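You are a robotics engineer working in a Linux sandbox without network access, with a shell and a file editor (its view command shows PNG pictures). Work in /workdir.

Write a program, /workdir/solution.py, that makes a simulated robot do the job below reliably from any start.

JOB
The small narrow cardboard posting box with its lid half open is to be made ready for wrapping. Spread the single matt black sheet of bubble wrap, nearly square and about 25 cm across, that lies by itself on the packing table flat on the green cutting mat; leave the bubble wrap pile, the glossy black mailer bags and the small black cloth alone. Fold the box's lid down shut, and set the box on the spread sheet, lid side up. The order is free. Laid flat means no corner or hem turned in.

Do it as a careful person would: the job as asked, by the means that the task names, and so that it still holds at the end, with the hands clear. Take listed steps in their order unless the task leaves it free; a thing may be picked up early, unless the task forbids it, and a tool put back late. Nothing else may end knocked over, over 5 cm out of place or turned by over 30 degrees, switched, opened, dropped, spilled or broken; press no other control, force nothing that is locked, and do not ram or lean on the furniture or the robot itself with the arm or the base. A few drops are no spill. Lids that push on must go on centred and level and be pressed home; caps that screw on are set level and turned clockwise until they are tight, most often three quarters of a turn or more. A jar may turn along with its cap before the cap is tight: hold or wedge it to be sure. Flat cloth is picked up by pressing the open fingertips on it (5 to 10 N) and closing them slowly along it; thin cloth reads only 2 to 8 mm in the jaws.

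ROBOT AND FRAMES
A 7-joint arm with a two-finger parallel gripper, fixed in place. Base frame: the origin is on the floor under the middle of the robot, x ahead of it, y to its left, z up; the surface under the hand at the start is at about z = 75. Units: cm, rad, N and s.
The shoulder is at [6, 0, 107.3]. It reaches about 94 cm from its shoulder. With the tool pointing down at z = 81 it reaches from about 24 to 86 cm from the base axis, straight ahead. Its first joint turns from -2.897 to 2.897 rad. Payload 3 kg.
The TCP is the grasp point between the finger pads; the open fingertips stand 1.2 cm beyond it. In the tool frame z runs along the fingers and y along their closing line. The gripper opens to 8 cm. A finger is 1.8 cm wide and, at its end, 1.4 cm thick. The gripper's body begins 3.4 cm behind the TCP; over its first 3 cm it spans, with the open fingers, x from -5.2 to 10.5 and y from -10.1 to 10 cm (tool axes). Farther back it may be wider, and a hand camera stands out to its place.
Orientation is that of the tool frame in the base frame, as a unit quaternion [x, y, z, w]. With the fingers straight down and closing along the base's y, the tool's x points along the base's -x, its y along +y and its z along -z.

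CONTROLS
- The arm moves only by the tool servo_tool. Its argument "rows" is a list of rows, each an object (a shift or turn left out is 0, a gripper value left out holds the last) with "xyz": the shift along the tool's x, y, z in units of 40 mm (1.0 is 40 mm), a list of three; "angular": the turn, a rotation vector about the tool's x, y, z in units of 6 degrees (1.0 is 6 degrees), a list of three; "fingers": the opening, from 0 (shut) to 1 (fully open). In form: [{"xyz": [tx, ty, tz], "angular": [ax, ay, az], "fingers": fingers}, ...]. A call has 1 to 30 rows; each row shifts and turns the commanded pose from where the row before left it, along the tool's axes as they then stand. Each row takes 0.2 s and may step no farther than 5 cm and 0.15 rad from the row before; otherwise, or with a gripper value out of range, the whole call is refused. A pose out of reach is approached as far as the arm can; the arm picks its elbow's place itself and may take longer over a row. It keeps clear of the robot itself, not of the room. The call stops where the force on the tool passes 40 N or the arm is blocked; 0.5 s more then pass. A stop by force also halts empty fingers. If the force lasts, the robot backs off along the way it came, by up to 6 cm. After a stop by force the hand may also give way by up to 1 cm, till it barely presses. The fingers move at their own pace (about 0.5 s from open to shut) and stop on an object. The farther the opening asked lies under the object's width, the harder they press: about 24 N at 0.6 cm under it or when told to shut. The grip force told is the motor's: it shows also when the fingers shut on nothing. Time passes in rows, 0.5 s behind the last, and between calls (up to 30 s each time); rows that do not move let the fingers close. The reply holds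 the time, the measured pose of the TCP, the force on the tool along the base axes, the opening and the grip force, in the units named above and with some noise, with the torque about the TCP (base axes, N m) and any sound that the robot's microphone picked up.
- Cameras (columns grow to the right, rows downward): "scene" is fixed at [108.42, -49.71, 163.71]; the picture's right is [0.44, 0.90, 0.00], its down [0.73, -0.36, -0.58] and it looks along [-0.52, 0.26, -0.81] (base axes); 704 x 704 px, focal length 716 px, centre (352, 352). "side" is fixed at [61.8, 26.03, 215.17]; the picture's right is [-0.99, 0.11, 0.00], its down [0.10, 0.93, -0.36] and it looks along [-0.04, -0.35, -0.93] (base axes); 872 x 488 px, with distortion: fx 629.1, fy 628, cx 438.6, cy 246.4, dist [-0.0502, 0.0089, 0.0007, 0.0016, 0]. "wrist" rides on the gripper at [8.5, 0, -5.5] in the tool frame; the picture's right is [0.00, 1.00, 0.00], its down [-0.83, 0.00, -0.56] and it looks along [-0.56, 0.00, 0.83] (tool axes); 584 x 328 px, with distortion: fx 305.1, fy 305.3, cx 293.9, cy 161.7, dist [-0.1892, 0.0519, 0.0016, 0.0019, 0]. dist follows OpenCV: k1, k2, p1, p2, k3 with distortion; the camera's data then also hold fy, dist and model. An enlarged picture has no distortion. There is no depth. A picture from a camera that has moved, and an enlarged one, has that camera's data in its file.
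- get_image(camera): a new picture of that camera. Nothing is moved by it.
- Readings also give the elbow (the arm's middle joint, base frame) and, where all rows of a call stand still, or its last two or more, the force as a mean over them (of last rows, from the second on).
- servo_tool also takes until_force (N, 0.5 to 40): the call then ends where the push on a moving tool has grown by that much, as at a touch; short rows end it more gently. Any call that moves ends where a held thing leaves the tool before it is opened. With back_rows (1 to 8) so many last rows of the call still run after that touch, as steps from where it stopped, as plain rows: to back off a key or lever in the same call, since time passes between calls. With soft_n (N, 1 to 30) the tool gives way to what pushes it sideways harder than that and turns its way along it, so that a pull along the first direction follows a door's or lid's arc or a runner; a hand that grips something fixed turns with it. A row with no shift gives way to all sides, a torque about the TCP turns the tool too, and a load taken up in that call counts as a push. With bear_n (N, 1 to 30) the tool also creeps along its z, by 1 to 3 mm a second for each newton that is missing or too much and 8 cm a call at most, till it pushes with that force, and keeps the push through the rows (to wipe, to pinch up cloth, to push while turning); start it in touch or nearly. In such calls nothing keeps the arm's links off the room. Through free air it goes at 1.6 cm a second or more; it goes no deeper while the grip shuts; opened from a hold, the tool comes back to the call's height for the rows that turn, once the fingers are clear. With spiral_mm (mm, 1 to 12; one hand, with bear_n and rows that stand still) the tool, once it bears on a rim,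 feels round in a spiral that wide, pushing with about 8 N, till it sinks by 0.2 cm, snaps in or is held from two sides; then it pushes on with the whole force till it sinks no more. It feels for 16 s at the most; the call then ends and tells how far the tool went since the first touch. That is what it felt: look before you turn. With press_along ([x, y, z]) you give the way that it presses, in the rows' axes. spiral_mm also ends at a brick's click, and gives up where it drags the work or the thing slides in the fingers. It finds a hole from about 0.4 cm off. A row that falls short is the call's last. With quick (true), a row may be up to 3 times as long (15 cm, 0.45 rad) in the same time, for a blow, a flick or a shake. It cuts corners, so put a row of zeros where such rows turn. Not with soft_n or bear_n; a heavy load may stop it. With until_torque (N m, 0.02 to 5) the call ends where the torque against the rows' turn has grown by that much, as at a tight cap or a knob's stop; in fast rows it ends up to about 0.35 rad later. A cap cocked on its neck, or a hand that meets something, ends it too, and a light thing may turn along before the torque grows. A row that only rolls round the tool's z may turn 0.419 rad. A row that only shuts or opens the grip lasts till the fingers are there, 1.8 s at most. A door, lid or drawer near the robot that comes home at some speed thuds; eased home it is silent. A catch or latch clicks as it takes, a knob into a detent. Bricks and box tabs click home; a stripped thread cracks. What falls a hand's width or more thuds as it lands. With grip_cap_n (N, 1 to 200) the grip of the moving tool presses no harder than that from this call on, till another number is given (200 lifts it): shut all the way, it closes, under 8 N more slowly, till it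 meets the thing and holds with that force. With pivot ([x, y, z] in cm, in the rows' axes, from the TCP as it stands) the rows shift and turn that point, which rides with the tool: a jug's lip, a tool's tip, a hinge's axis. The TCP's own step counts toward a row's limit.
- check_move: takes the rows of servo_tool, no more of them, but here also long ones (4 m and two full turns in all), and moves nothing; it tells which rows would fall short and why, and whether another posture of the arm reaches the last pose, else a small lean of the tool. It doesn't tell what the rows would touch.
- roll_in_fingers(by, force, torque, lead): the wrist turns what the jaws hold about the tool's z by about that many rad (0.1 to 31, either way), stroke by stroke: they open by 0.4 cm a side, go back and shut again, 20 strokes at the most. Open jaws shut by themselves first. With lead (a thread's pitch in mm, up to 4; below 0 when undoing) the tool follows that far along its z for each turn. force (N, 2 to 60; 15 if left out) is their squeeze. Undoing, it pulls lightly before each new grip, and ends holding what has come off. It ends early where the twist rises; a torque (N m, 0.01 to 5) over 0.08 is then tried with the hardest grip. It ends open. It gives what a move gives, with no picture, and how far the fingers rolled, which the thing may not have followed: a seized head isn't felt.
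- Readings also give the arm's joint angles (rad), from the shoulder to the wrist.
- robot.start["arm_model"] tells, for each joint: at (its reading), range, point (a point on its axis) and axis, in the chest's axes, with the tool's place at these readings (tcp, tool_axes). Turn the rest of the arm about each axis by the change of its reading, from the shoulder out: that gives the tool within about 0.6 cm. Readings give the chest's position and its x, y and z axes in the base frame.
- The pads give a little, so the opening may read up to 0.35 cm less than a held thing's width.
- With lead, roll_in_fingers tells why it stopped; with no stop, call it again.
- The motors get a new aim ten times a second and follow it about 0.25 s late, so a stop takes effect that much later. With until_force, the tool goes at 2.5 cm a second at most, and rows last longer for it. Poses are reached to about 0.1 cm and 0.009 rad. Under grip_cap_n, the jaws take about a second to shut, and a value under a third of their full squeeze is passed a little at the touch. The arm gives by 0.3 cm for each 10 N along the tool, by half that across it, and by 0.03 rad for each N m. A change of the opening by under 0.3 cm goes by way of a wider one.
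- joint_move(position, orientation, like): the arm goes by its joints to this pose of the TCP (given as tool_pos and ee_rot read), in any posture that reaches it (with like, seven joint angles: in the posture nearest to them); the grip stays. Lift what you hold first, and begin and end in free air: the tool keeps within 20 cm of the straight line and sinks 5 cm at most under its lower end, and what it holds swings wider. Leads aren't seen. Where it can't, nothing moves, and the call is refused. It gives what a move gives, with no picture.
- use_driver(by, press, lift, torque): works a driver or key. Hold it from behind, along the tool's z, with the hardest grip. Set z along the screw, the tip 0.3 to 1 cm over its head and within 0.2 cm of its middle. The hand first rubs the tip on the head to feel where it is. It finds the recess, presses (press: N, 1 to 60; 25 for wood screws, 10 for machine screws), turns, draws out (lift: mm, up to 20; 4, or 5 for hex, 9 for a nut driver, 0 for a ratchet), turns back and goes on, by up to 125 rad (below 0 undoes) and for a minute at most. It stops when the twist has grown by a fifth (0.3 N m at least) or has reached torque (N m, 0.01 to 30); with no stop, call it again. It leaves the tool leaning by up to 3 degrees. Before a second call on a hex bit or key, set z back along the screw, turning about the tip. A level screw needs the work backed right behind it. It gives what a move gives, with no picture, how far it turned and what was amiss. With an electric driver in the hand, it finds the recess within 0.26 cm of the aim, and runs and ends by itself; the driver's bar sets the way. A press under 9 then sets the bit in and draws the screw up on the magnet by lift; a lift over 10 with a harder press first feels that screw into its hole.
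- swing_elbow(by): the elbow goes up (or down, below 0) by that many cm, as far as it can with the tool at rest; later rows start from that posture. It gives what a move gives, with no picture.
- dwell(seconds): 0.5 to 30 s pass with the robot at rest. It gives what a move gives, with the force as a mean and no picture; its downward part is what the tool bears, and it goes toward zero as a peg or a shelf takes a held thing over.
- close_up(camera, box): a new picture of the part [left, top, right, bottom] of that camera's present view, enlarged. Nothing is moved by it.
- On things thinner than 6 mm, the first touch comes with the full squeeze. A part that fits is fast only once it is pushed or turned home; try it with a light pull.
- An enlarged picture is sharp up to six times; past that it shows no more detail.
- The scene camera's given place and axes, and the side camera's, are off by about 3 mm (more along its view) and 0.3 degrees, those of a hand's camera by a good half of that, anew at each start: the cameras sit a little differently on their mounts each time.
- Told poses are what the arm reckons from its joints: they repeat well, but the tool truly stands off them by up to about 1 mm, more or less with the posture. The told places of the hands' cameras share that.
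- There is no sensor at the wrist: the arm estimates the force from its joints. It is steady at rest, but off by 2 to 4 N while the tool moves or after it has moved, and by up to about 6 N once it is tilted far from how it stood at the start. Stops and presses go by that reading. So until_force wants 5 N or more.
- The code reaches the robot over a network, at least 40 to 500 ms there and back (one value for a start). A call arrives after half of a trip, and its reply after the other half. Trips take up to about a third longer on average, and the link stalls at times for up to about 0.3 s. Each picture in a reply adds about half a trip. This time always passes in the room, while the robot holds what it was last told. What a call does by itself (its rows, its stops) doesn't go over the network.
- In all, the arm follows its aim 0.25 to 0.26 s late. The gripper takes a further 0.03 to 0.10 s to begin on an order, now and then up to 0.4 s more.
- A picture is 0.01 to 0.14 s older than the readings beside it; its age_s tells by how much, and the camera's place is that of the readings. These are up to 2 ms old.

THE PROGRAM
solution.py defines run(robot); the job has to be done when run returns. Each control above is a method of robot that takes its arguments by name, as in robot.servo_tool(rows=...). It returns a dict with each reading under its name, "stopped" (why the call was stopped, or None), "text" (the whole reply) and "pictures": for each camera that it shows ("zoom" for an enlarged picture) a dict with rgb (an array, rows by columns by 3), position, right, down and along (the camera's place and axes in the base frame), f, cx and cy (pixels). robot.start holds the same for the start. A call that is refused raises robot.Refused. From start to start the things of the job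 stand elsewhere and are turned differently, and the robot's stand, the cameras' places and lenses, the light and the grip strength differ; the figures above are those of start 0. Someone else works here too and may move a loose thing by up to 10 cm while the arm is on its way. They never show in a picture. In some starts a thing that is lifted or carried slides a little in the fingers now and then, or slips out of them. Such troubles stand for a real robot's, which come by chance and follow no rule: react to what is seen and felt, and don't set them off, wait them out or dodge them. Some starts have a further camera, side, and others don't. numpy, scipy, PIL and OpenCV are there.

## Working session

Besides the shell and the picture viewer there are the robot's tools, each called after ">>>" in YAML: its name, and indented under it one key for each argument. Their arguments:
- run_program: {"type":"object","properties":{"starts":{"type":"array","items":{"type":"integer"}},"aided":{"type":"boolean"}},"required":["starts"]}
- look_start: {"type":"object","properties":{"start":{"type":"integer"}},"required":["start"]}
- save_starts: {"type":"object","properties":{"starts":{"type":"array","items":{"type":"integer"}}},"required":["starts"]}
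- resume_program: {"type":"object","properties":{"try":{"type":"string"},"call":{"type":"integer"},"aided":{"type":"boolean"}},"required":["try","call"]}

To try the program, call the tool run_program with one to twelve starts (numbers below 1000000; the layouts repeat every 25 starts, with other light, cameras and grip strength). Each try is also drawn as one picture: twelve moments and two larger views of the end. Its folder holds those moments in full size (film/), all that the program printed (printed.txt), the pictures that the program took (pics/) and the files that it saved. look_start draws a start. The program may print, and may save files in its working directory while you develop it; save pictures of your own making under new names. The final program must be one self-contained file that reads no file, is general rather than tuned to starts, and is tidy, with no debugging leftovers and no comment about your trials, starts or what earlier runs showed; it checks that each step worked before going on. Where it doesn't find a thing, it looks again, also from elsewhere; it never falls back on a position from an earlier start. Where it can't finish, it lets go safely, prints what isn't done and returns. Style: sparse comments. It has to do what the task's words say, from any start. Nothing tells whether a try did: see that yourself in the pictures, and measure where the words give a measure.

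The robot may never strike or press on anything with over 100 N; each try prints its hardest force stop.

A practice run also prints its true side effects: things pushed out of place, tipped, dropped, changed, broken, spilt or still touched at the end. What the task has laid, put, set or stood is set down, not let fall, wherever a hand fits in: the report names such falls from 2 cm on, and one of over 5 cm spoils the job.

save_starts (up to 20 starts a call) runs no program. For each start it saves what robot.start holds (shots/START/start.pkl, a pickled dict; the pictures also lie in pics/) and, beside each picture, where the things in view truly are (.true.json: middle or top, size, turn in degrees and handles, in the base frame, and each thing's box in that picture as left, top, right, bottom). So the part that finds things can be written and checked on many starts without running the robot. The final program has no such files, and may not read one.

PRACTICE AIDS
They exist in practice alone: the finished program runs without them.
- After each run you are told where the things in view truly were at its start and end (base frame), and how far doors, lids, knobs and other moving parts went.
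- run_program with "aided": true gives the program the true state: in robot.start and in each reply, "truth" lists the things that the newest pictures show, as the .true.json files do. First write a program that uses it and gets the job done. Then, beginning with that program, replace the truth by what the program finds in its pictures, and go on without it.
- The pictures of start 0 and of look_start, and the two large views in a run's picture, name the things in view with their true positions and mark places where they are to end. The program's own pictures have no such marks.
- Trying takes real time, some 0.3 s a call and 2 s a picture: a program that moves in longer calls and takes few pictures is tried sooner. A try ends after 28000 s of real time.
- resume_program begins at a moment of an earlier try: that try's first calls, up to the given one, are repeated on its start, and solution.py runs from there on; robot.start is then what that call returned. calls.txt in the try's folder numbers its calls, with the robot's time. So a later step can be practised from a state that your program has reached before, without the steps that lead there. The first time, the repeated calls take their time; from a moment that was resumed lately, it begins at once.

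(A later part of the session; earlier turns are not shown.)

```bash
cd /workdir && ls && ls dev runs && cat dev/build.sh && cat dev/act.py
```

```text
dev
pics
runs
shots
show_truth.py
solution.py
start0
dev:
act.py
act_turn.py
act_v1.py
build.sh
chk.py
data.py
e1.py
e10.py
e11.py
e2.py
e3.py
e4.py
e5.py
e6.py
e7.py
e8.py
e9.py
fault_move.py
fault_sheet.py
g1.py
lib.py
mont.py
sheetm.py
shim.py
stats.py
t1.py
t2.py
t3.py
t4.py
t5.py
t6.py
t7.py
t8.py
trace.py
vis.py
vis_h.py
vis_v1.py
walls.py

runs:
003_start0
004_start0
005_start0
006_start0
007_start0
008_start0
009_start0
010_start0
011_start1
011_start13
011_start18
011_start21
011_start4
011_start6
012_start18
013_start18
014_start18
015_start2
015_start4
016_start4
017_start12
017_start15
017_start17
017_start18
017_start3
017_start5
017_start7
017_start9
018_start44
018_start45
018_start47
018_start49
019_start1
019_start13
019_start4
019_start6
020_start50
020_start51
020_start52
020_start53
020_start54
020_start55
020_start56
020_start57
021_start15
021_start17
021_start5
021_start9
022_start1
022_start17
022_start5
022_start6
023_start1
023_start2
023_start3
023_start9
#!/bin/bash
cd /workdir
if [ $# = 0 ]; then cat dev/vis.py dev/act.py | grep -v '#DBG$' > solution.py; else cat dev/vis.py dev/act.py $@ > solution.py; fi
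python -c "import ast;ast.parse(open('solution.py').read())"


class Unfinished(Exception):
    """A step that cannot be done."""


def orientation(yaw, tilt, roll):
    """Fingers down, with the hand camera facing along yaw."""
    return Rotation.from_euler("ZYX", [yaw, -tilt, roll]).as_matrix() @ DOWN


class Arm:
    def __init__(self, robot):
        self.robot = robot
        self.favoured = 0.0
        self.read(robot.start)

    def read(self, reply):
        self.position = np.array(reply["tool_pos"], float)
        self.rotation = Rotation.from_quat(reply["ee_rot"]).as_matrix()
        self.angles = Rotation.from_matrix(self.rotation @ DOWN).as_euler("ZYX") * [1, -1, 1]
        self.gap = reply["finger_gap"]
        return not reply.get("stopped")

    def servo(self, rows, **options):
        return all(self.read(self.robot.servo_tool(rows=rows[i:i + 30], **options)) for i in range(0, len(rows), 30))

    def move(self, points, angles=None, gap=None, step=4.0, turn=0.12, **options):
        """Go through the points, turning on the way to the first; False if something stopped the arm."""
        pose, rows = np.r_[self.position, self.angles], []
        rotation = self.rotation
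        for point in np.atleast_2d(points):
            change = np.r_[point, self.angles if angles is None else angles] - pose
            count = int(max(np.linalg.norm(change[:3]) / step, np.abs(change[3:]).sum() / turn)) + 1
            for _ in range(count):
                pose = pose + change / count
                previous, rotation = rotation, orientation(*pose[3:])
                spin = Rotation.from_matrix(previous.T @ rotation).as_rotvec()
                rows.append({"xyz": (previous.T @ change[:3] / count / 4).tolist(),
                             "angular": (spin / np.radians(6)).tolist()})
        if gap is not None:
            rows[0]["fingers"] = gap / OPEN
        return self.servo(rows, **options)

    def fingers(self, gaps, **options):
        return self.servo([{"fingers": float(gap / OPEN)} for gap in gaps], **options)

    def rise(self, height, **options):
        if self.position[2] < TABLE + height - 1:
            self.move(at(self.position[:2], height), **options)

    def heading(self, yaw):
        """Of the two hand headings along a line, the nearer, unless it is far from the favoured one."""
        nearer = self.angles[0] + wrap(yaw - self.angles[0])
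        return nearer if abs(nearer - self.favoured) < 1.7 else self.favoured + wrap(yaw - self.favoured)

    def shot(self):
        """A hand camera picture, and the corners of the fingers that stand in it."""
        picture = self.robot.get_image(camera="wrist")["pictures"]["wrist"]
        finger = np.array([[x, self.gap / 2 + y, z] for x in (-1.15, 1.15)
                           for y, z in ((-0.3, 1.3), (1.4, 1.3), (-0.3, -3.4), (2.6, -3.4))])
        return picture, [self.position + finger * [1, side, 1] @ self.rotation.T for side in (-1, 1)]

    def look(self, xy, yaw, height, back, tilt, aside=0.0):
        """Take a shot from so far above, behind and beside a place."""
        self.rise(12)
        angles = (yaw, tilt, 0)
        eye = at(xy + np.array([-back, aside]) @ axes(yaw), height)
        self.move(eye - orientation(*angles) @ CAMERA, angles, OPEN)
        return self.shot()


class Job:
    def __init__(self, robot):
        self.arm = Arm(robot)
        self.felt_shut = self.lid_shut = self.sheet_spread = self.box_placed = False
        self.grey = self.overview = self.mat = self.clutter = self.target = self.box = self.sheet = None

    def look(self, *where, hiding=()):
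        picture, fingers = self.arm.look(*where)
        view = View(picture, [*fingers, *hiding], self.grey)
        if self.mat is not None:
            # Glare takes the sheet's tint away, but on the mat anything dark is the sheet.
            view.layers["sheet"] = np.maximum(view.layers["sheet"], view.layers["dark"] * view.mask(self.mat.corners()))
        return view

    def sweep(self):
        for xy in LOOKOUTS:
            yield self.look(np.array(xy), 0, *HIGH)

    def survey(self):
        """Learn the table's colour, and choose the sheet's place on the free part of the mat."""
        shots = [self.arm.look(np.array(xy), 0, *HIGH) for xy in LOOKOUTS[:2]]
        self.grey = table_colour([picture for picture, _ in shots])
        self.overview = [View(*shot, self.grey) for shot in shots]
        self.box, self.sheet = spot_box(self.overview[1]), spot_sheet(self.overview)
        for view in chain(self.overview[1:], self.sweep()):
            rough, score = search([view], "green", "ground", SHEET, 0, 0.2)
            mat = fit_patch(view, "green", rough)
            if score > 0.4 and np.all(mat.size > 0.85 * SHEET) and view.mean("seen", mat) > 0.75:
                break
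        else:
            raise Unfinished("the cutting mat was not found")
        yaw = wrap(mat.yaw)
        left = axes(yaw)[1]
        borders = {side: Patch(mat.centre + side * left * (mat.size[1] / 2 + 10), yaw, np.array([40, 20]))
                   for side in (-1, 1)}
        crowded = min(borders, key=lambda side: view.mean("ground", borders[side]))
        shift = max(0.0, (SHEET[1] - mat.size[1]) / 2 + 1.0)
        self.mat, self.clutter = mat, borders[crowded].corners()
        self.target = Patch(mat.centre - crowded * shift * left, yaw, SHEET)
        # With the hand facing the crowded side, its camera stands out over the free one.
        self.arm.favoured = yaw + 0.4 * crowded

    def base(self, xy):
        """The height of what a box stands on there."""
        on_sheet = self.sheet is not None and self.sheet.distance(xy) < 0
        return 0.2 * (self.mat.distance(xy) < 0) + 0.35 * on_sheet

    def find_box(self):
        """Look at the box from above and from both sides."""
        for rough in chain([self.box], map(spot_box, self.sweep())):
            for _ in range(4):
                if rough is None:
                    break
                yaw = self.arm.heading(rough.yaw)
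                views = [self.look(rough.centre, yaw, *TOP, hiding=[self.clutter])]
                aimed, rough = rough, spot_box(views[0])
                if rough is None or not rough.near(aimed, 3.5, 0.25):
                    continue
                outward = np.copysign(1, aimed.centre @ axes(yaw)[1])
                views += [self.look(aimed.centre, yaw, *SIDE, aside * outward, hiding=[self.clutter])
                          for aside in (9, -16)]
                box = fit_box(views, rough, self.base(rough.centre), self.felt_shut)
                log("box", box.centre.round(2), np.degrees([box.facing, box.lid, box.flap]).round(1), [round(float(view.contrast("card", box)), 2) for view in views])  #DBG
                if all(self.still_there(box, view, 1.2) for view in views):
                    self.box = box.footprint
                    return box
        raise Unfinished("the posting box was not found")

    def still_there(self, box, view, distance):
        """The box's place in a new view, or None if it has gone from where it was."""
        now = track_box(view, box)
        log("track", (now.centre - box.centre).round(2), np.degrees(now.facing - box.facing).round(1), round(float(view.contrast("card", now)), 2))  #DBG
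        if view.contrast("card", now) > 0.5 and now.footprint.near(box.footprint, distance, 0.15):
            self.box = now.footprint
            return now
        return None

    def squeeze(self, gap):
        self.arm.fingers(np.linspace(OPEN, gap, 4)[1:], grip_cap_n=10)
        for _ in range(4):
            self.arm.fingers([gap] * 2)
            if self.arm.gap < gap + 0.3:
                return True
        return False

    def fold_flap(self, box):
        """Pinch the lid from hinge to tuck flap, so that the flap will go down inside the front wall."""
        arm, yaw = self.arm, self.arm.heading(box.footprint.yaw)
        lean = np.clip(box.lid - 0.26, 0.17, 0.49)
        forward = box.front * np.cos(lean) + UP * np.sin(lean)
        upward = UP * np.cos(lean) - box.front * np.sin(lean)
        angles = (yaw, 0, lean * np.sign(box.front[:2] @ axes(yaw)[1]))
        grasp = at(box.centre, box.base + HINGE[1]) + box.front * HINGE[0] + forward * 2.75 - upward * 0.5
        arm.move(grasp + upward * 6.5, angles, OPEN)
        if not self.still_there(box, View(*arm.shot(), self.grey), 1.0):
            return None
        arm.move(grasp + upward * 4, angles)
        folded = arm.move(grasp, angles, step=0.6, until_force=10) and self.squeeze(6.1)
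        arm.fingers([OPEN] * 3)
        arm.move(grasp + upward * 8, angles)
        return self.still_there(box, self.look(box.centre, yaw, *TOP), 2.0) if folded else None

    def tuck_in(self, box):
        """Squeeze a front wall or flap that stands out back against the box."""
        arm, angles = self.arm, (self.arm.heading(box.footprint.yaw), 0, 0)
        grasp = at(box.centre, box.base + 3) + box.front * 0.8
        arm.move(grasp + UP * 7, angles, OPEN)
        if arm.move(grasp, angles, step=0.6, until_force=10):
            self.squeeze(5.8)
        arm.fingers([OPEN] * 3)
        arm.rise(12)

    def press_lid(self, box):
        """Follow the lid down with the shut fingertips; True if it went all the way."""
        arm, angles = self.arm, (self.arm.heading(box.footprint.yaw), 0, 0)
        arc = [at(box.centre, box.base + 5.0 + 4.3 * np.sin(rise)) + box.front * (4.3 * np.cos(rise) - 4.2)
               for rise in np.linspace(np.clip(box.lid, 0.15, 1.0), 0.05, 8)]
        arm.move(arc[0] + UP * 2, angles, 0, grip_cap_n=200)
        touched = not (arm.move(arc, angles, step=0.2, until_force=8)
                       and arm.move(arc[-1] - UP * 1.1, angles, step=0.12, until_force=6))
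        height = arm.position[2] - TABLE - box.base
        log("press", touched, round(height, 2))  #DBG
        arm.rise(12)
        self.felt_shut = bool(touched and height < 5.35)
        return self.felt_shut

    def shut_lid(self):
        self.lid_shut, pressed = False, None
        for _ in range(7):
            box = self.find_box()
            if box.lid > HALF_OPEN:
                box = self.fold_flap(box)
                pressed = self.press_lid(box) if box else None
            elif box.flap < TUCKED or pressed is False:
                self.tuck_in(box)
                pressed = None
            elif pressed:
                self.lid_shut = True
                return
            else:
                pressed = self.press_lid(box)

    def carry_box(self, box, goal):
        """Take the shut box by its long walls and set it down at goal; False if it got away."""
        arm, yaw = self.arm, self.arm.heading(box.footprint.yaw)
        arm.move(at(box.centre, box.base + 8), (yaw, 0, 0), OPEN)
        if not self.still_there(box, View(*arm.shot(), self.grey), 1.0):
            return False
        held = arm.move(at(box.centre, box.base + 2), step=1.0, until_force=10)
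        if held:
            arm.fingers([0] * 6, grip_cap_n=8)
            held = abs(arm.gap - BOX[1]) < 0.8
        if held:
            width = arm.gap
            if arm.move(at(box.centre, box.base + 4.5), step=1.0):
                way = [at((box.centre + goal.centre) / 2, 5.5), at(goal.centre, 5.9)]
                arm.move(way, (arm.heading(goal.yaw), 0, 0), step=1.5, turn=0.08)
            self.box = Patch(arm.position[:2], arm.angles[0], BOX)
            if arm.gap > width - 1:
                arm.move(at(self.box.centre, self.base(self.box.centre) + 1.5), step=0.3, until_force=6)
            held = abs(arm.gap - width) < 0.3
            log("set down", arm.position, arm.gap)  #DBG
        arm.fingers([OPEN] * 3)
        arm.rise(12, step=1.5)
        return held

    def place_box(self):
        """Set the box across the sheet's middle, where it also holds down the crease of the pinch."""
        seat, set_down = self.sheet.crosswise(), False
        for _ in range(6):
            box = self.find_box()
            if box.lid > HALF_OPEN or box.flap < TUCKED:
                self.shut_lid()
                box = self.find_box()
            if set_down and box.footprint.near(seat, 2.0, 0.25):
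                return
            set_down = self.carry_box(box, seat)

    def clear_box_away(self):
        box = self.find_box()
        room = np.minimum(self.target.distance(GRID), self.sheet.distance(GRID))
        cost = ((room < 11) | (RADIUS > 82)) + 0.01 * np.linalg.norm(GRID - box.centre, axis=-1)
        spot, score = search(self.overview, "table", "ground", BOX, 3, 0, cost)
        log("park", spot, score)  #DBG
        if score < 0.3:
            raise Unfinished("the box is in the sheet's way, and there is no room for it")
        self.carry_box(box, spot)
        self.find_box()

    def box_in_way(self):
        corners = self.box.corners()[:, :2]
        edge = np.linspace(corners, np.roll(corners, 1, 0), 10)
        return min(self.target.distance(edge).min(), self.sheet.distance(edge).min()) < 0.4

    def find_sheet(self):
        """Look at the sheet from above; True if it lies open with all four corners out."""
        hiding = [Box(self.box.centre, self.box.yaw + np.pi / 2, 0, np.pi / 2, 0.5).corners()]
        for rough in chain([self.sheet], (spot_sheet([view]) for view in self.sweep())):
            for yaw in (0, -0.4, 0.4):
                if rough is None:
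                    break
                view = self.look(rough.centre, yaw, *OVER, hiding=hiding)
                aimed, rough = rough, spot_sheet([view])
                if rough is not None and np.linalg.norm(rough.centre - aimed.centre) < 4:
                    sheet = self.sheet = fit_patch(view, "sheet", rough)
                    corners = Patch(sheet.centre, sheet.yaw, sheet.size - 4).corners()[:, :2]
                    filled = [view.mean("dark", Patch(xy, sheet.yaw, np.array([2, 2]))) for xy in corners]
                    log("sheet", sheet.centre.round(2), np.degrees(sheet.yaw).round(1), sheet.size.round(2), np.round(filled, 2))  #DBG
                    return min(filled) > 0.6 and np.all(np.abs(sheet.size - SHEET) < 1.8)
        raise Unfinished("the bubble wrap sheet was not found")

    def touch(self, xy, yaw, gap):
        """Lower the fingertips on to the sheet; False if they meet something else first."""
        arm, angles = self.arm, (yaw, 0, 0)
        arm.move(at(xy, 7), angles, gap, step=2.5, grip_cap_n=200)
        if arm.move(at(xy, 2.6), angles, step=1.0, until_force=8):
            arm.move(at(xy, 0.8), angles, step=0.3, until_force=5.5)
        return arm.position[2] < TABLE + 3

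    def pinch_spot(self):
        """The place on the sheet nearest to its middle that is clear of the box."""
        span = np.arange(-8, 8.1, CELL)
        offsets = np.stack(np.meshgrid(span, span), -1).reshape(-1, 2)
        spots = self.sheet.centre + offsets @ axes(self.sheet.yaw)
        return spots[np.argmin(np.linalg.norm(offsets, axis=1) + 3 * np.maximum(5.5 - self.box.distance(spots), 0))]

    def carry_sheet(self):
        """Pinch up the sheet's middle, carry it over, and let it open out on the mat."""
        arm, sheet, spot = self.arm, self.sheet, self.pinch_spot()
        yaw = arm.heading(sheet.crosswise().yaw)
        offset = (spot - sheet.centre) @ axes(yaw).T
        if self.touch(spot, yaw, 5.5):
            arm.fingers([5.5] * 3 + [*np.linspace(5, 0, 10), 0, 0], bear_n=7)
            log("pinch", arm.position, arm.gap, offset)  #DBG
            # If something stands on the mat by now, the sheet goes back to where it lay.
            for place in (self.target, sheet):
                if arm.gap < PINCHED or not arm.move(at(arm.position[:2], 18), step=1.5):
                    break
                yaw = arm.heading(place.crosswise().yaw)
                spot = place.centre + offset @ axes(yaw)
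                arm.move(at(spot, 18), (yaw, 0, 0), step=2.0)
                log("carried", arm.position, arm.gap)  #DBG
                self.sheet = Patch(arm.position[:2] - offset @ axes(yaw), place.yaw, SHEET)
                if arm.gap < PINCHED or self.touch(spot, yaw, None):
                    break
            if arm.position[2] < TABLE + 3:
                arm.fingers([0, 0, *np.linspace(0.6, OPEN, 12)], bear_n=4)
        arm.fingers([OPEN] * 2)
        arm.rise(12)

    def slide_sheet(self):
        """Move the sheet the last bit under the spread fingertips."""
        arm = self.arm
        if self.touch(self.sheet.centre, arm.heading(self.sheet.crosswise().yaw), OPEN):
            arm.fingers([OPEN] * 2, bear_n=5)
            arm.move(np.append(self.target.centre, arm.position[2]), (arm.heading(self.target.crosswise().yaw), 0, 0),
                     step=0.25, turn=0.02, bear_n=5)
        arm.rise(12)

    def spread_sheet(self):
        slack, lifts = 1, 0
        for _ in range(12):
            settled = self.find_sheet() or lifts > 3
            arrived = self.sheet.near(self.target, 4, 0.3)
            if settled and self.sheet.near(self.target, 0.7 * slack, 0.04 * slack):
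                return
            # A sheet that was lost on the way may lie on the box, and has to come off it first.
            if self.box_in_way() and (arrived or not lifts):
                self.clear_box_away()
            elif settled and arrived:
                self.slide_sheet()
                slack += 0.4
            elif lifts or fit_patch(self.look(self.sheet.centre, 0, *LOW), "sheet", self.sheet).near(self.sheet, 2, 0.2):
                self.carry_sheet()
                lifts += 1
        raise Unfinished("the sheet could not be brought to its place")

    def do(self):
        self.survey()
        log("target", self.target)  #DBG
        self.shut_lid()
        for _ in range(3):
            if not self.sheet_spread:
                self.spread_sheet()
            if not self.box_placed:
                self.place_box()
            self.shut_lid()
            self.sheet_spread = self.find_sheet() and self.sheet.near(self.target, 2.5, 0.15)
            self.box_placed = self.sheet_spread and self.box.near(self.sheet.crosswise(), 3.0, 0.4)
            if self.box_placed:
                return

    def let_go(self):
        arm = self.arm
        if PINCHED < arm.gap < OPEN - 1:
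            arm.move(at(arm.position[:2], 1.0), step=0.5, until_force=6)
        arm.fingers([OPEN] * 3)
        arm.rise(20)


def run(robot):
    job = Job(robot)
    try:
        job.do()
    except (Unfinished, robot.Refused) as reason:
        print("Stopped:", reason)
        job.let_go()
    for done, what in ((job.lid_shut, "the lid is not shut"),
                       (job.sheet_spread, "the sheet is not spread on the mat"),
                       (job.box_placed, "the box is not on the sheet")):
        if not done:
            print("Not done:", what)
```

```bash
cd /workdir && cat dev/vis.py
```

```text
"""Shut the posting box, spread the bubble wrap sheet on the mat and set the box on it."""
from dataclasses import dataclass
from itertools import chain

import cv2
import numpy as np
from scipy.ndimage import map_coordinates
from scipy.optimize import minimize
from scipy.spatial.transform import Rotation

# Lengths are in cm; heights are taken from the table top.
TABLE = 75.0
UP = np.array([0.0, 0.0, 1.0])
DOWN = np.diag([-1.0, 1.0, -1.0])
CAMERA = np.array([8.5, 0.0, -5.5])
OPEN, PINCHED = 8.0, 0.15
HALF_OPEN, TUCKED = 0.4, 1.15
SHEET = np.array([25.0, 22.5])
BOX = np.array([16.9, 6.2])
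WALL, HINGE, LID, FLAP = 3.55, np.array([-2.95, 3.75]), 5.75, 2.75
CELL = 0.5
GRID = np.stack(np.meshgrid(np.arange(10, 110, CELL), np.arange(-55, 50, CELL)), -1)
RADIUS = np.linalg.norm(GRID, axis=-1)
LOOKOUTS = [(42, 7), (70, -8), (70, 14), (44, -18), (78, -26), (44, 26)]
# Camera stances: height, distance behind the place looked at, and the hand's tilt.
HIGH, OVER, LOW = (46, 10, -0.4), (39, 9, -0.3), (21, 10.2, -0.2)
TOP, SIDE = (24, 10, -0.15), (30, 9.7, -0.15)


def axes(yaw):
    return np.array([[np.cos(yaw), np.sin(yaw)], [-np.sin(yaw), np.cos(yaw)]])


def wrap(angle, period=np.pi):
    return (angle + period / 2) % period - period / 2


def at(xy, height):
    xy = np.asarray(xy, float)
    return np.concatenate([xy, np.full(xy.shape[:-1] + (1,), TABLE + height)], -1)


def above(value, limit, width):
    return np.clip(0.5 + (value - limit) / width, 0, 1)


@dataclass
class Patch:
    """A rectangle lying on the table."""
    centre: np.ndarray
    yaw: float
    size: np.ndarray

    def corners(self):
        return at(self.centre + np.array([[1, 1], [-1, 1], [-1, -1], [1, -1]]) * self.size / 2 @ axes(self.yaw), 0.2)

    def crosswise(self):
        return Patch(self.centre, wrap(self.yaw + np.pi / 2), self.size[::-1])

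    def distance(self, xy):
        return (np.abs((xy - self.centre) @ axes(self.yaw).T) - self.size / 2).max(-1)

    def near(self, other, distance, angle):
        return np.linalg.norm(self.centre - other.centre) < distance and abs(wrap(self.yaw - other.yaw)) < angle


@dataclass
class Box:
    """The posting box: facing points to its front wall, lid is the lid's rise, flap the tuck flap's bend."""
    centre: np.ndarray
    facing: float
    lid: float
    flap: float
    base: float

    @property
    def front(self):
        return np.append(axes(self.facing)[0], 0)

    @property
    def footprint(self):
        return Patch(self.centre, wrap(self.facing + np.pi / 2), BOX)

    def corners(self):
        rim = HINGE + LID * axes(self.lid)[0]
        tip = rim + FLAP * axes(self.lid - self.flap)[0]
        end, side = BOX / 2
        half = np.array([[-side, end, 0], [side, end, 0], [-side, end - 0.1, HINGE[1]], [side, end, WALL],
                         [rim[0], end - 0.15, rim[1]], [tip[0], end - 1.7, tip[1]]])
        local = np.vstack([half, half * [1, -1, 1]])
        return np.column_stack([self.centre + local[:, :2] @ axes(self.facing), TABLE + self.base + local[:, 2]])


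def colours(rgb, blur):
    """Brightness and the red and blue tints of each pixel."""
    red, green, blue = cv2.split(cv2.GaussianBlur(rgb.astype(np.float32), (0, 0), blur) + 2)
    return green, np.log(red / green), np.log(blue / green)


def table_colour(pictures):
    """The commonest dark grey, which is the table top's."""
    level, red, blue = np.concatenate([np.reshape(colours(p["rgb"], 2), (3, -1)) for p in pictures], 1)
    dark = (level > 25) & (level < 110) & (np.abs(red) < 0.25) & (np.abs(blue) < 0.25)
    counts, reds, blues = np.histogram2d(red[dark], blue[dark], 100, [[-0.25, 0.25]] * 2)
    i, j = np.unravel_index(cv2.GaussianBlur(counts, (0, 0), 1.2).argmax(), counts.shape)
    near = dark & (np.hypot(red - reds[i], blue - blues[j]) < 0.025)
    return [float(np.median(channel[near])) for channel in (level, red, blue)]


class View:
    """A hand camera picture, with layers that tell how like each material its pixels are."""

    def __init__(self, picture, hiding, grey):
        self.camera = picture
        self.seen = 1 - np.max([self.mask(body) for body in hiding], 0)
        level, red, blue = colours(picture["rgb"], 0.6)
        level, red, blue = level / grey[0], red - grey[1], blue - grey[2]
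        tan = above(red - blue, 0.22, 0.12) * above(-red, -0.3, 0.08) * above(red, 0.02, 0.06)
        card = np.maximum(tan * (0.65 + 0.35 * above(level, 1.3, 0.6)), 0.5 * above(-level, -0.4, 0.2))
        level, red, blue = colours(picture["rgb"], 1.2)
        level, red, blue = level / grey[0], red - grey[1], blue - grey[2]
        green = above(-red - blue, 0.24, 0.12) * above(-red, 0.12, 0.1) * above(level, 0.55, 0.3)
        dark = (1 - green) * above(blue - red, -0.12, 0.1) * above(-level, -1.8, 0.4)
        sheet = dark * above(blue - red, 0.045, 0.09)
        table = (dark - sheet) * above(level, 0.55, 0.2)
        bare = np.minimum(table + green + above(red, 0.3, 0.08), 1)
        self.layers = {"card": card, "green": green, "dark": dark, "sheet": sheet, "table": table,
                       "seen": self.seen, "bare": bare, "ground": np.minimum(bare + dark, 1)}

    def rays(self, points):
        cam = self.camera
        offset = points - cam["position"]
        depth = np.maximum(offset @ cam["along"], 0.5)
        return np.stack([offset @ cam["right"] / depth, offset @ cam["down"] / depth], -1)

    def pixels(self, rays):
        cam = self.camera
        x, y = np.moveaxis(np.clip(rays, -3, 3), -1, 0)
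        if cam.get("dist") is not None:
            k1, k2, p1, p2, k3 = cam["dist"]
            r = x * x + y * y
            x, y = x * k + 2 * p1 * x * y + p2 * (r + 2 * x * x), y * k + p1 * (r + 2 * y * y) + 2 * p2 * x * y
        return np.stack([cam["cx"] + cam["f"] * x, cam["cy"] + cam.get("fy", cam["f"]) * y], -1)

    def outline(self, corners):
        """The silhouette of a convex body, as closely spaced pixels."""
        rays = self.rays(corners)
        order = cv2.convexHull(rays.astype(np.float32), returnPoints=False)[:, 0]
        hull = rays[np.append(order, order[0])]
        run = np.append(0, np.cumsum(np.linalg.norm(np.diff(hull, axis=0), axis=1)))
        steps = np.union1d(run, np.linspace(0, run[-1], 1000))
        return self.pixels(np.column_stack([np.interp(steps, run, axis) for axis in hull.T]))

    def mask(self, corners):
        blank = np.zeros(self.camera["rgb"].shape[:2], np.float32)
        return cv2.fillPoly(blank, [self.outline(corners).astype(np.int32)], 1)

    def sample(self, layer, points):
        """The layer's values at a 2-D array of points, and whether each is in sight."""
        pixels = self.pixels(self.rays(points)).astype(np.float32) - 0.5
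        seen = cv2.remap(self.seen, pixels, None, cv2.INTER_LINEAR)
        return cv2.remap(self.layers[layer], pixels, None, cv2.INTER_LINEAR) * seen, seen

    def mean(self, layer, patch):
        spots = np.stack(np.meshgrid(*np.linspace(-patch.size / 2, patch.size / 2, 20).T), -1)
        return self.sample(layer, at(patch.centre + spots @ axes(patch.yaw), 0.2))[0].mean()

    def contrast(self, layer, thing):
        """How much more of the layer lies inside the thing's silhouette than just round it."""
        inside = self.mask(thing.corners())
        rim = cv2.dilate(inside, np.ones((15, 15))) - inside
        inner, outer = ((self.layers[layer] * self.seen * zone).sum() / max((self.seen * zone).sum(), 1)
                        for zone in (inside, rim))
        return inner - outer


def plan(views, layer, height=0.2):
    """The layer on GRID as if seen from straight above, and where it is in sight."""
    total, seen = np.sum([view.sample(layer, at(GRID, height)) for view in views], 0)
    return total / np.maximum(seen, 1), np.minimum(seen, 1)


def search(views, layer, around, size, gap, height, cost=0.0):
    """The rectangle most like one layer with another all round it, and a score of up to 1."""
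    (inner, seen), (outer, _) = plan(views, layer, height), plan(views, around, height)
    span = np.arange(-22, 22.1, CELL)
    offsets = np.stack(np.meshgrid(span, span), -1)
    found, best = None, -np.inf
    for yaw in np.radians(np.arange(-90, 90, 7.5)):
        distance = Patch(np.zeros(2), yaw, size).distance(offsets)
        score = np.where((RADIUS > 26) & (RADIUS < 90), -1.0, -np.inf) - cost
        for value, zone, least in ((inner, distance < 0, 0.8), (outer, np.abs(distance - gap - 1) < 1, 0.6)):
            kernel = zone.astype(np.float32) / zone.sum()
            mean, share = (cv2.filter2D(a, -1, kernel, borderType=cv2.BORDER_CONSTANT) for a in (value, seen))
            score = score + mean / np.maximum(share, least)
        if score.max() > best:
            found, best = Patch(GRID.reshape(-1, 2)[score.argmax()], yaw, size), score.max()
    return found, best


def spot_box(view):
    rough, score = search([view], "card", "ground", np.array([15, 5]), 2.5, 3.5)
    return rough if score > 0.7 else None


def spot_sheet(views):
    rough, score = search(views, "sheet", "bare", SHEET - 1, 1, 0.2)
    return rough if score > 0.45 else None


def fit(views, layer, build, guesses, scales, likely=lambda thing: 1.0):
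    """The thing build(parameters) whose silhouettes cover the layer best."""
    sums = [np.pad(np.cumsum((2 * view.layers[layer] - 1) * view.seen, 1), ((1, 1), (1, 0))) for view in views]

    def loss(scaled):
        thing = build(scaled * scales)
        corners, total = thing.corners(), 0.0
        for view, rows in zip(views, sums):
            edge = view.outline(corners)
            x, y = (edge[1:] + edge[:-1]).T / 2
            total -= map_coordinates(rows, [y + 0.5, x], order=1, mode="nearest") @ np.diff(edge[:, 1])
        return total * likely(thing)

    def descend(scaled):
        for size in (1.0, 0.4):
            simplex = scaled + size * np.vstack([0 * scaled, np.eye(len(scaled))])
            scaled = minimize(loss, scaled, method="Nelder-Mead",
                              options={"initial_simplex": simplex, "xatol": 0.02, "fatol": 0.5}).x
        return scaled

    return build(min((descend(np.asarray(guess) / scales) for guess in guesses), key=loss) * scales)


def fit_patch(view, layer, rough):
    patch = fit([view], layer, lambda p: Patch(p[:2], p[2], np.abs(p[3:])),
                [[*rough.centre, rough.yaw, *rough.size]], np.array([1, 1, 0.06, 1, 1]))
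    return patch.crosswise() if patch.size[0] < patch.size[1] else patch


def fit_box(views, rough, base, felt_shut):
    """Place and shape of the box, tried both ways round; a lid that was felt shut must clearly look open."""
    def likely(box):
        return 1 - 0.03 * felt_shut * (box.lid + max(np.pi / 2 - box.flap, 0))

    guesses = [[*rough.centre, rough.yaw + side, lid, 1.5] for side in (-np.pi / 2, np.pi / 2) for lid in (0.1, 0.8)]
    return fit(views, "card", lambda p: Box(p[:2], p[2], np.clip(p[3], 0, 2.2), np.clip(p[4], 0.2, 1.85), base),
               guesses, np.array([0.7, 0.7, 0.06, 0.15, 0.2]), likely)


def track_box(view, box):
    """The place of a box whose shape is known."""
    return fit([view], "card", lambda p: Box(p[:2], p[2], box.lid, box.flap, box.base),
               [[*box.centre, box.facing]], np.array([0.7, 0.7, 0.06]))
```

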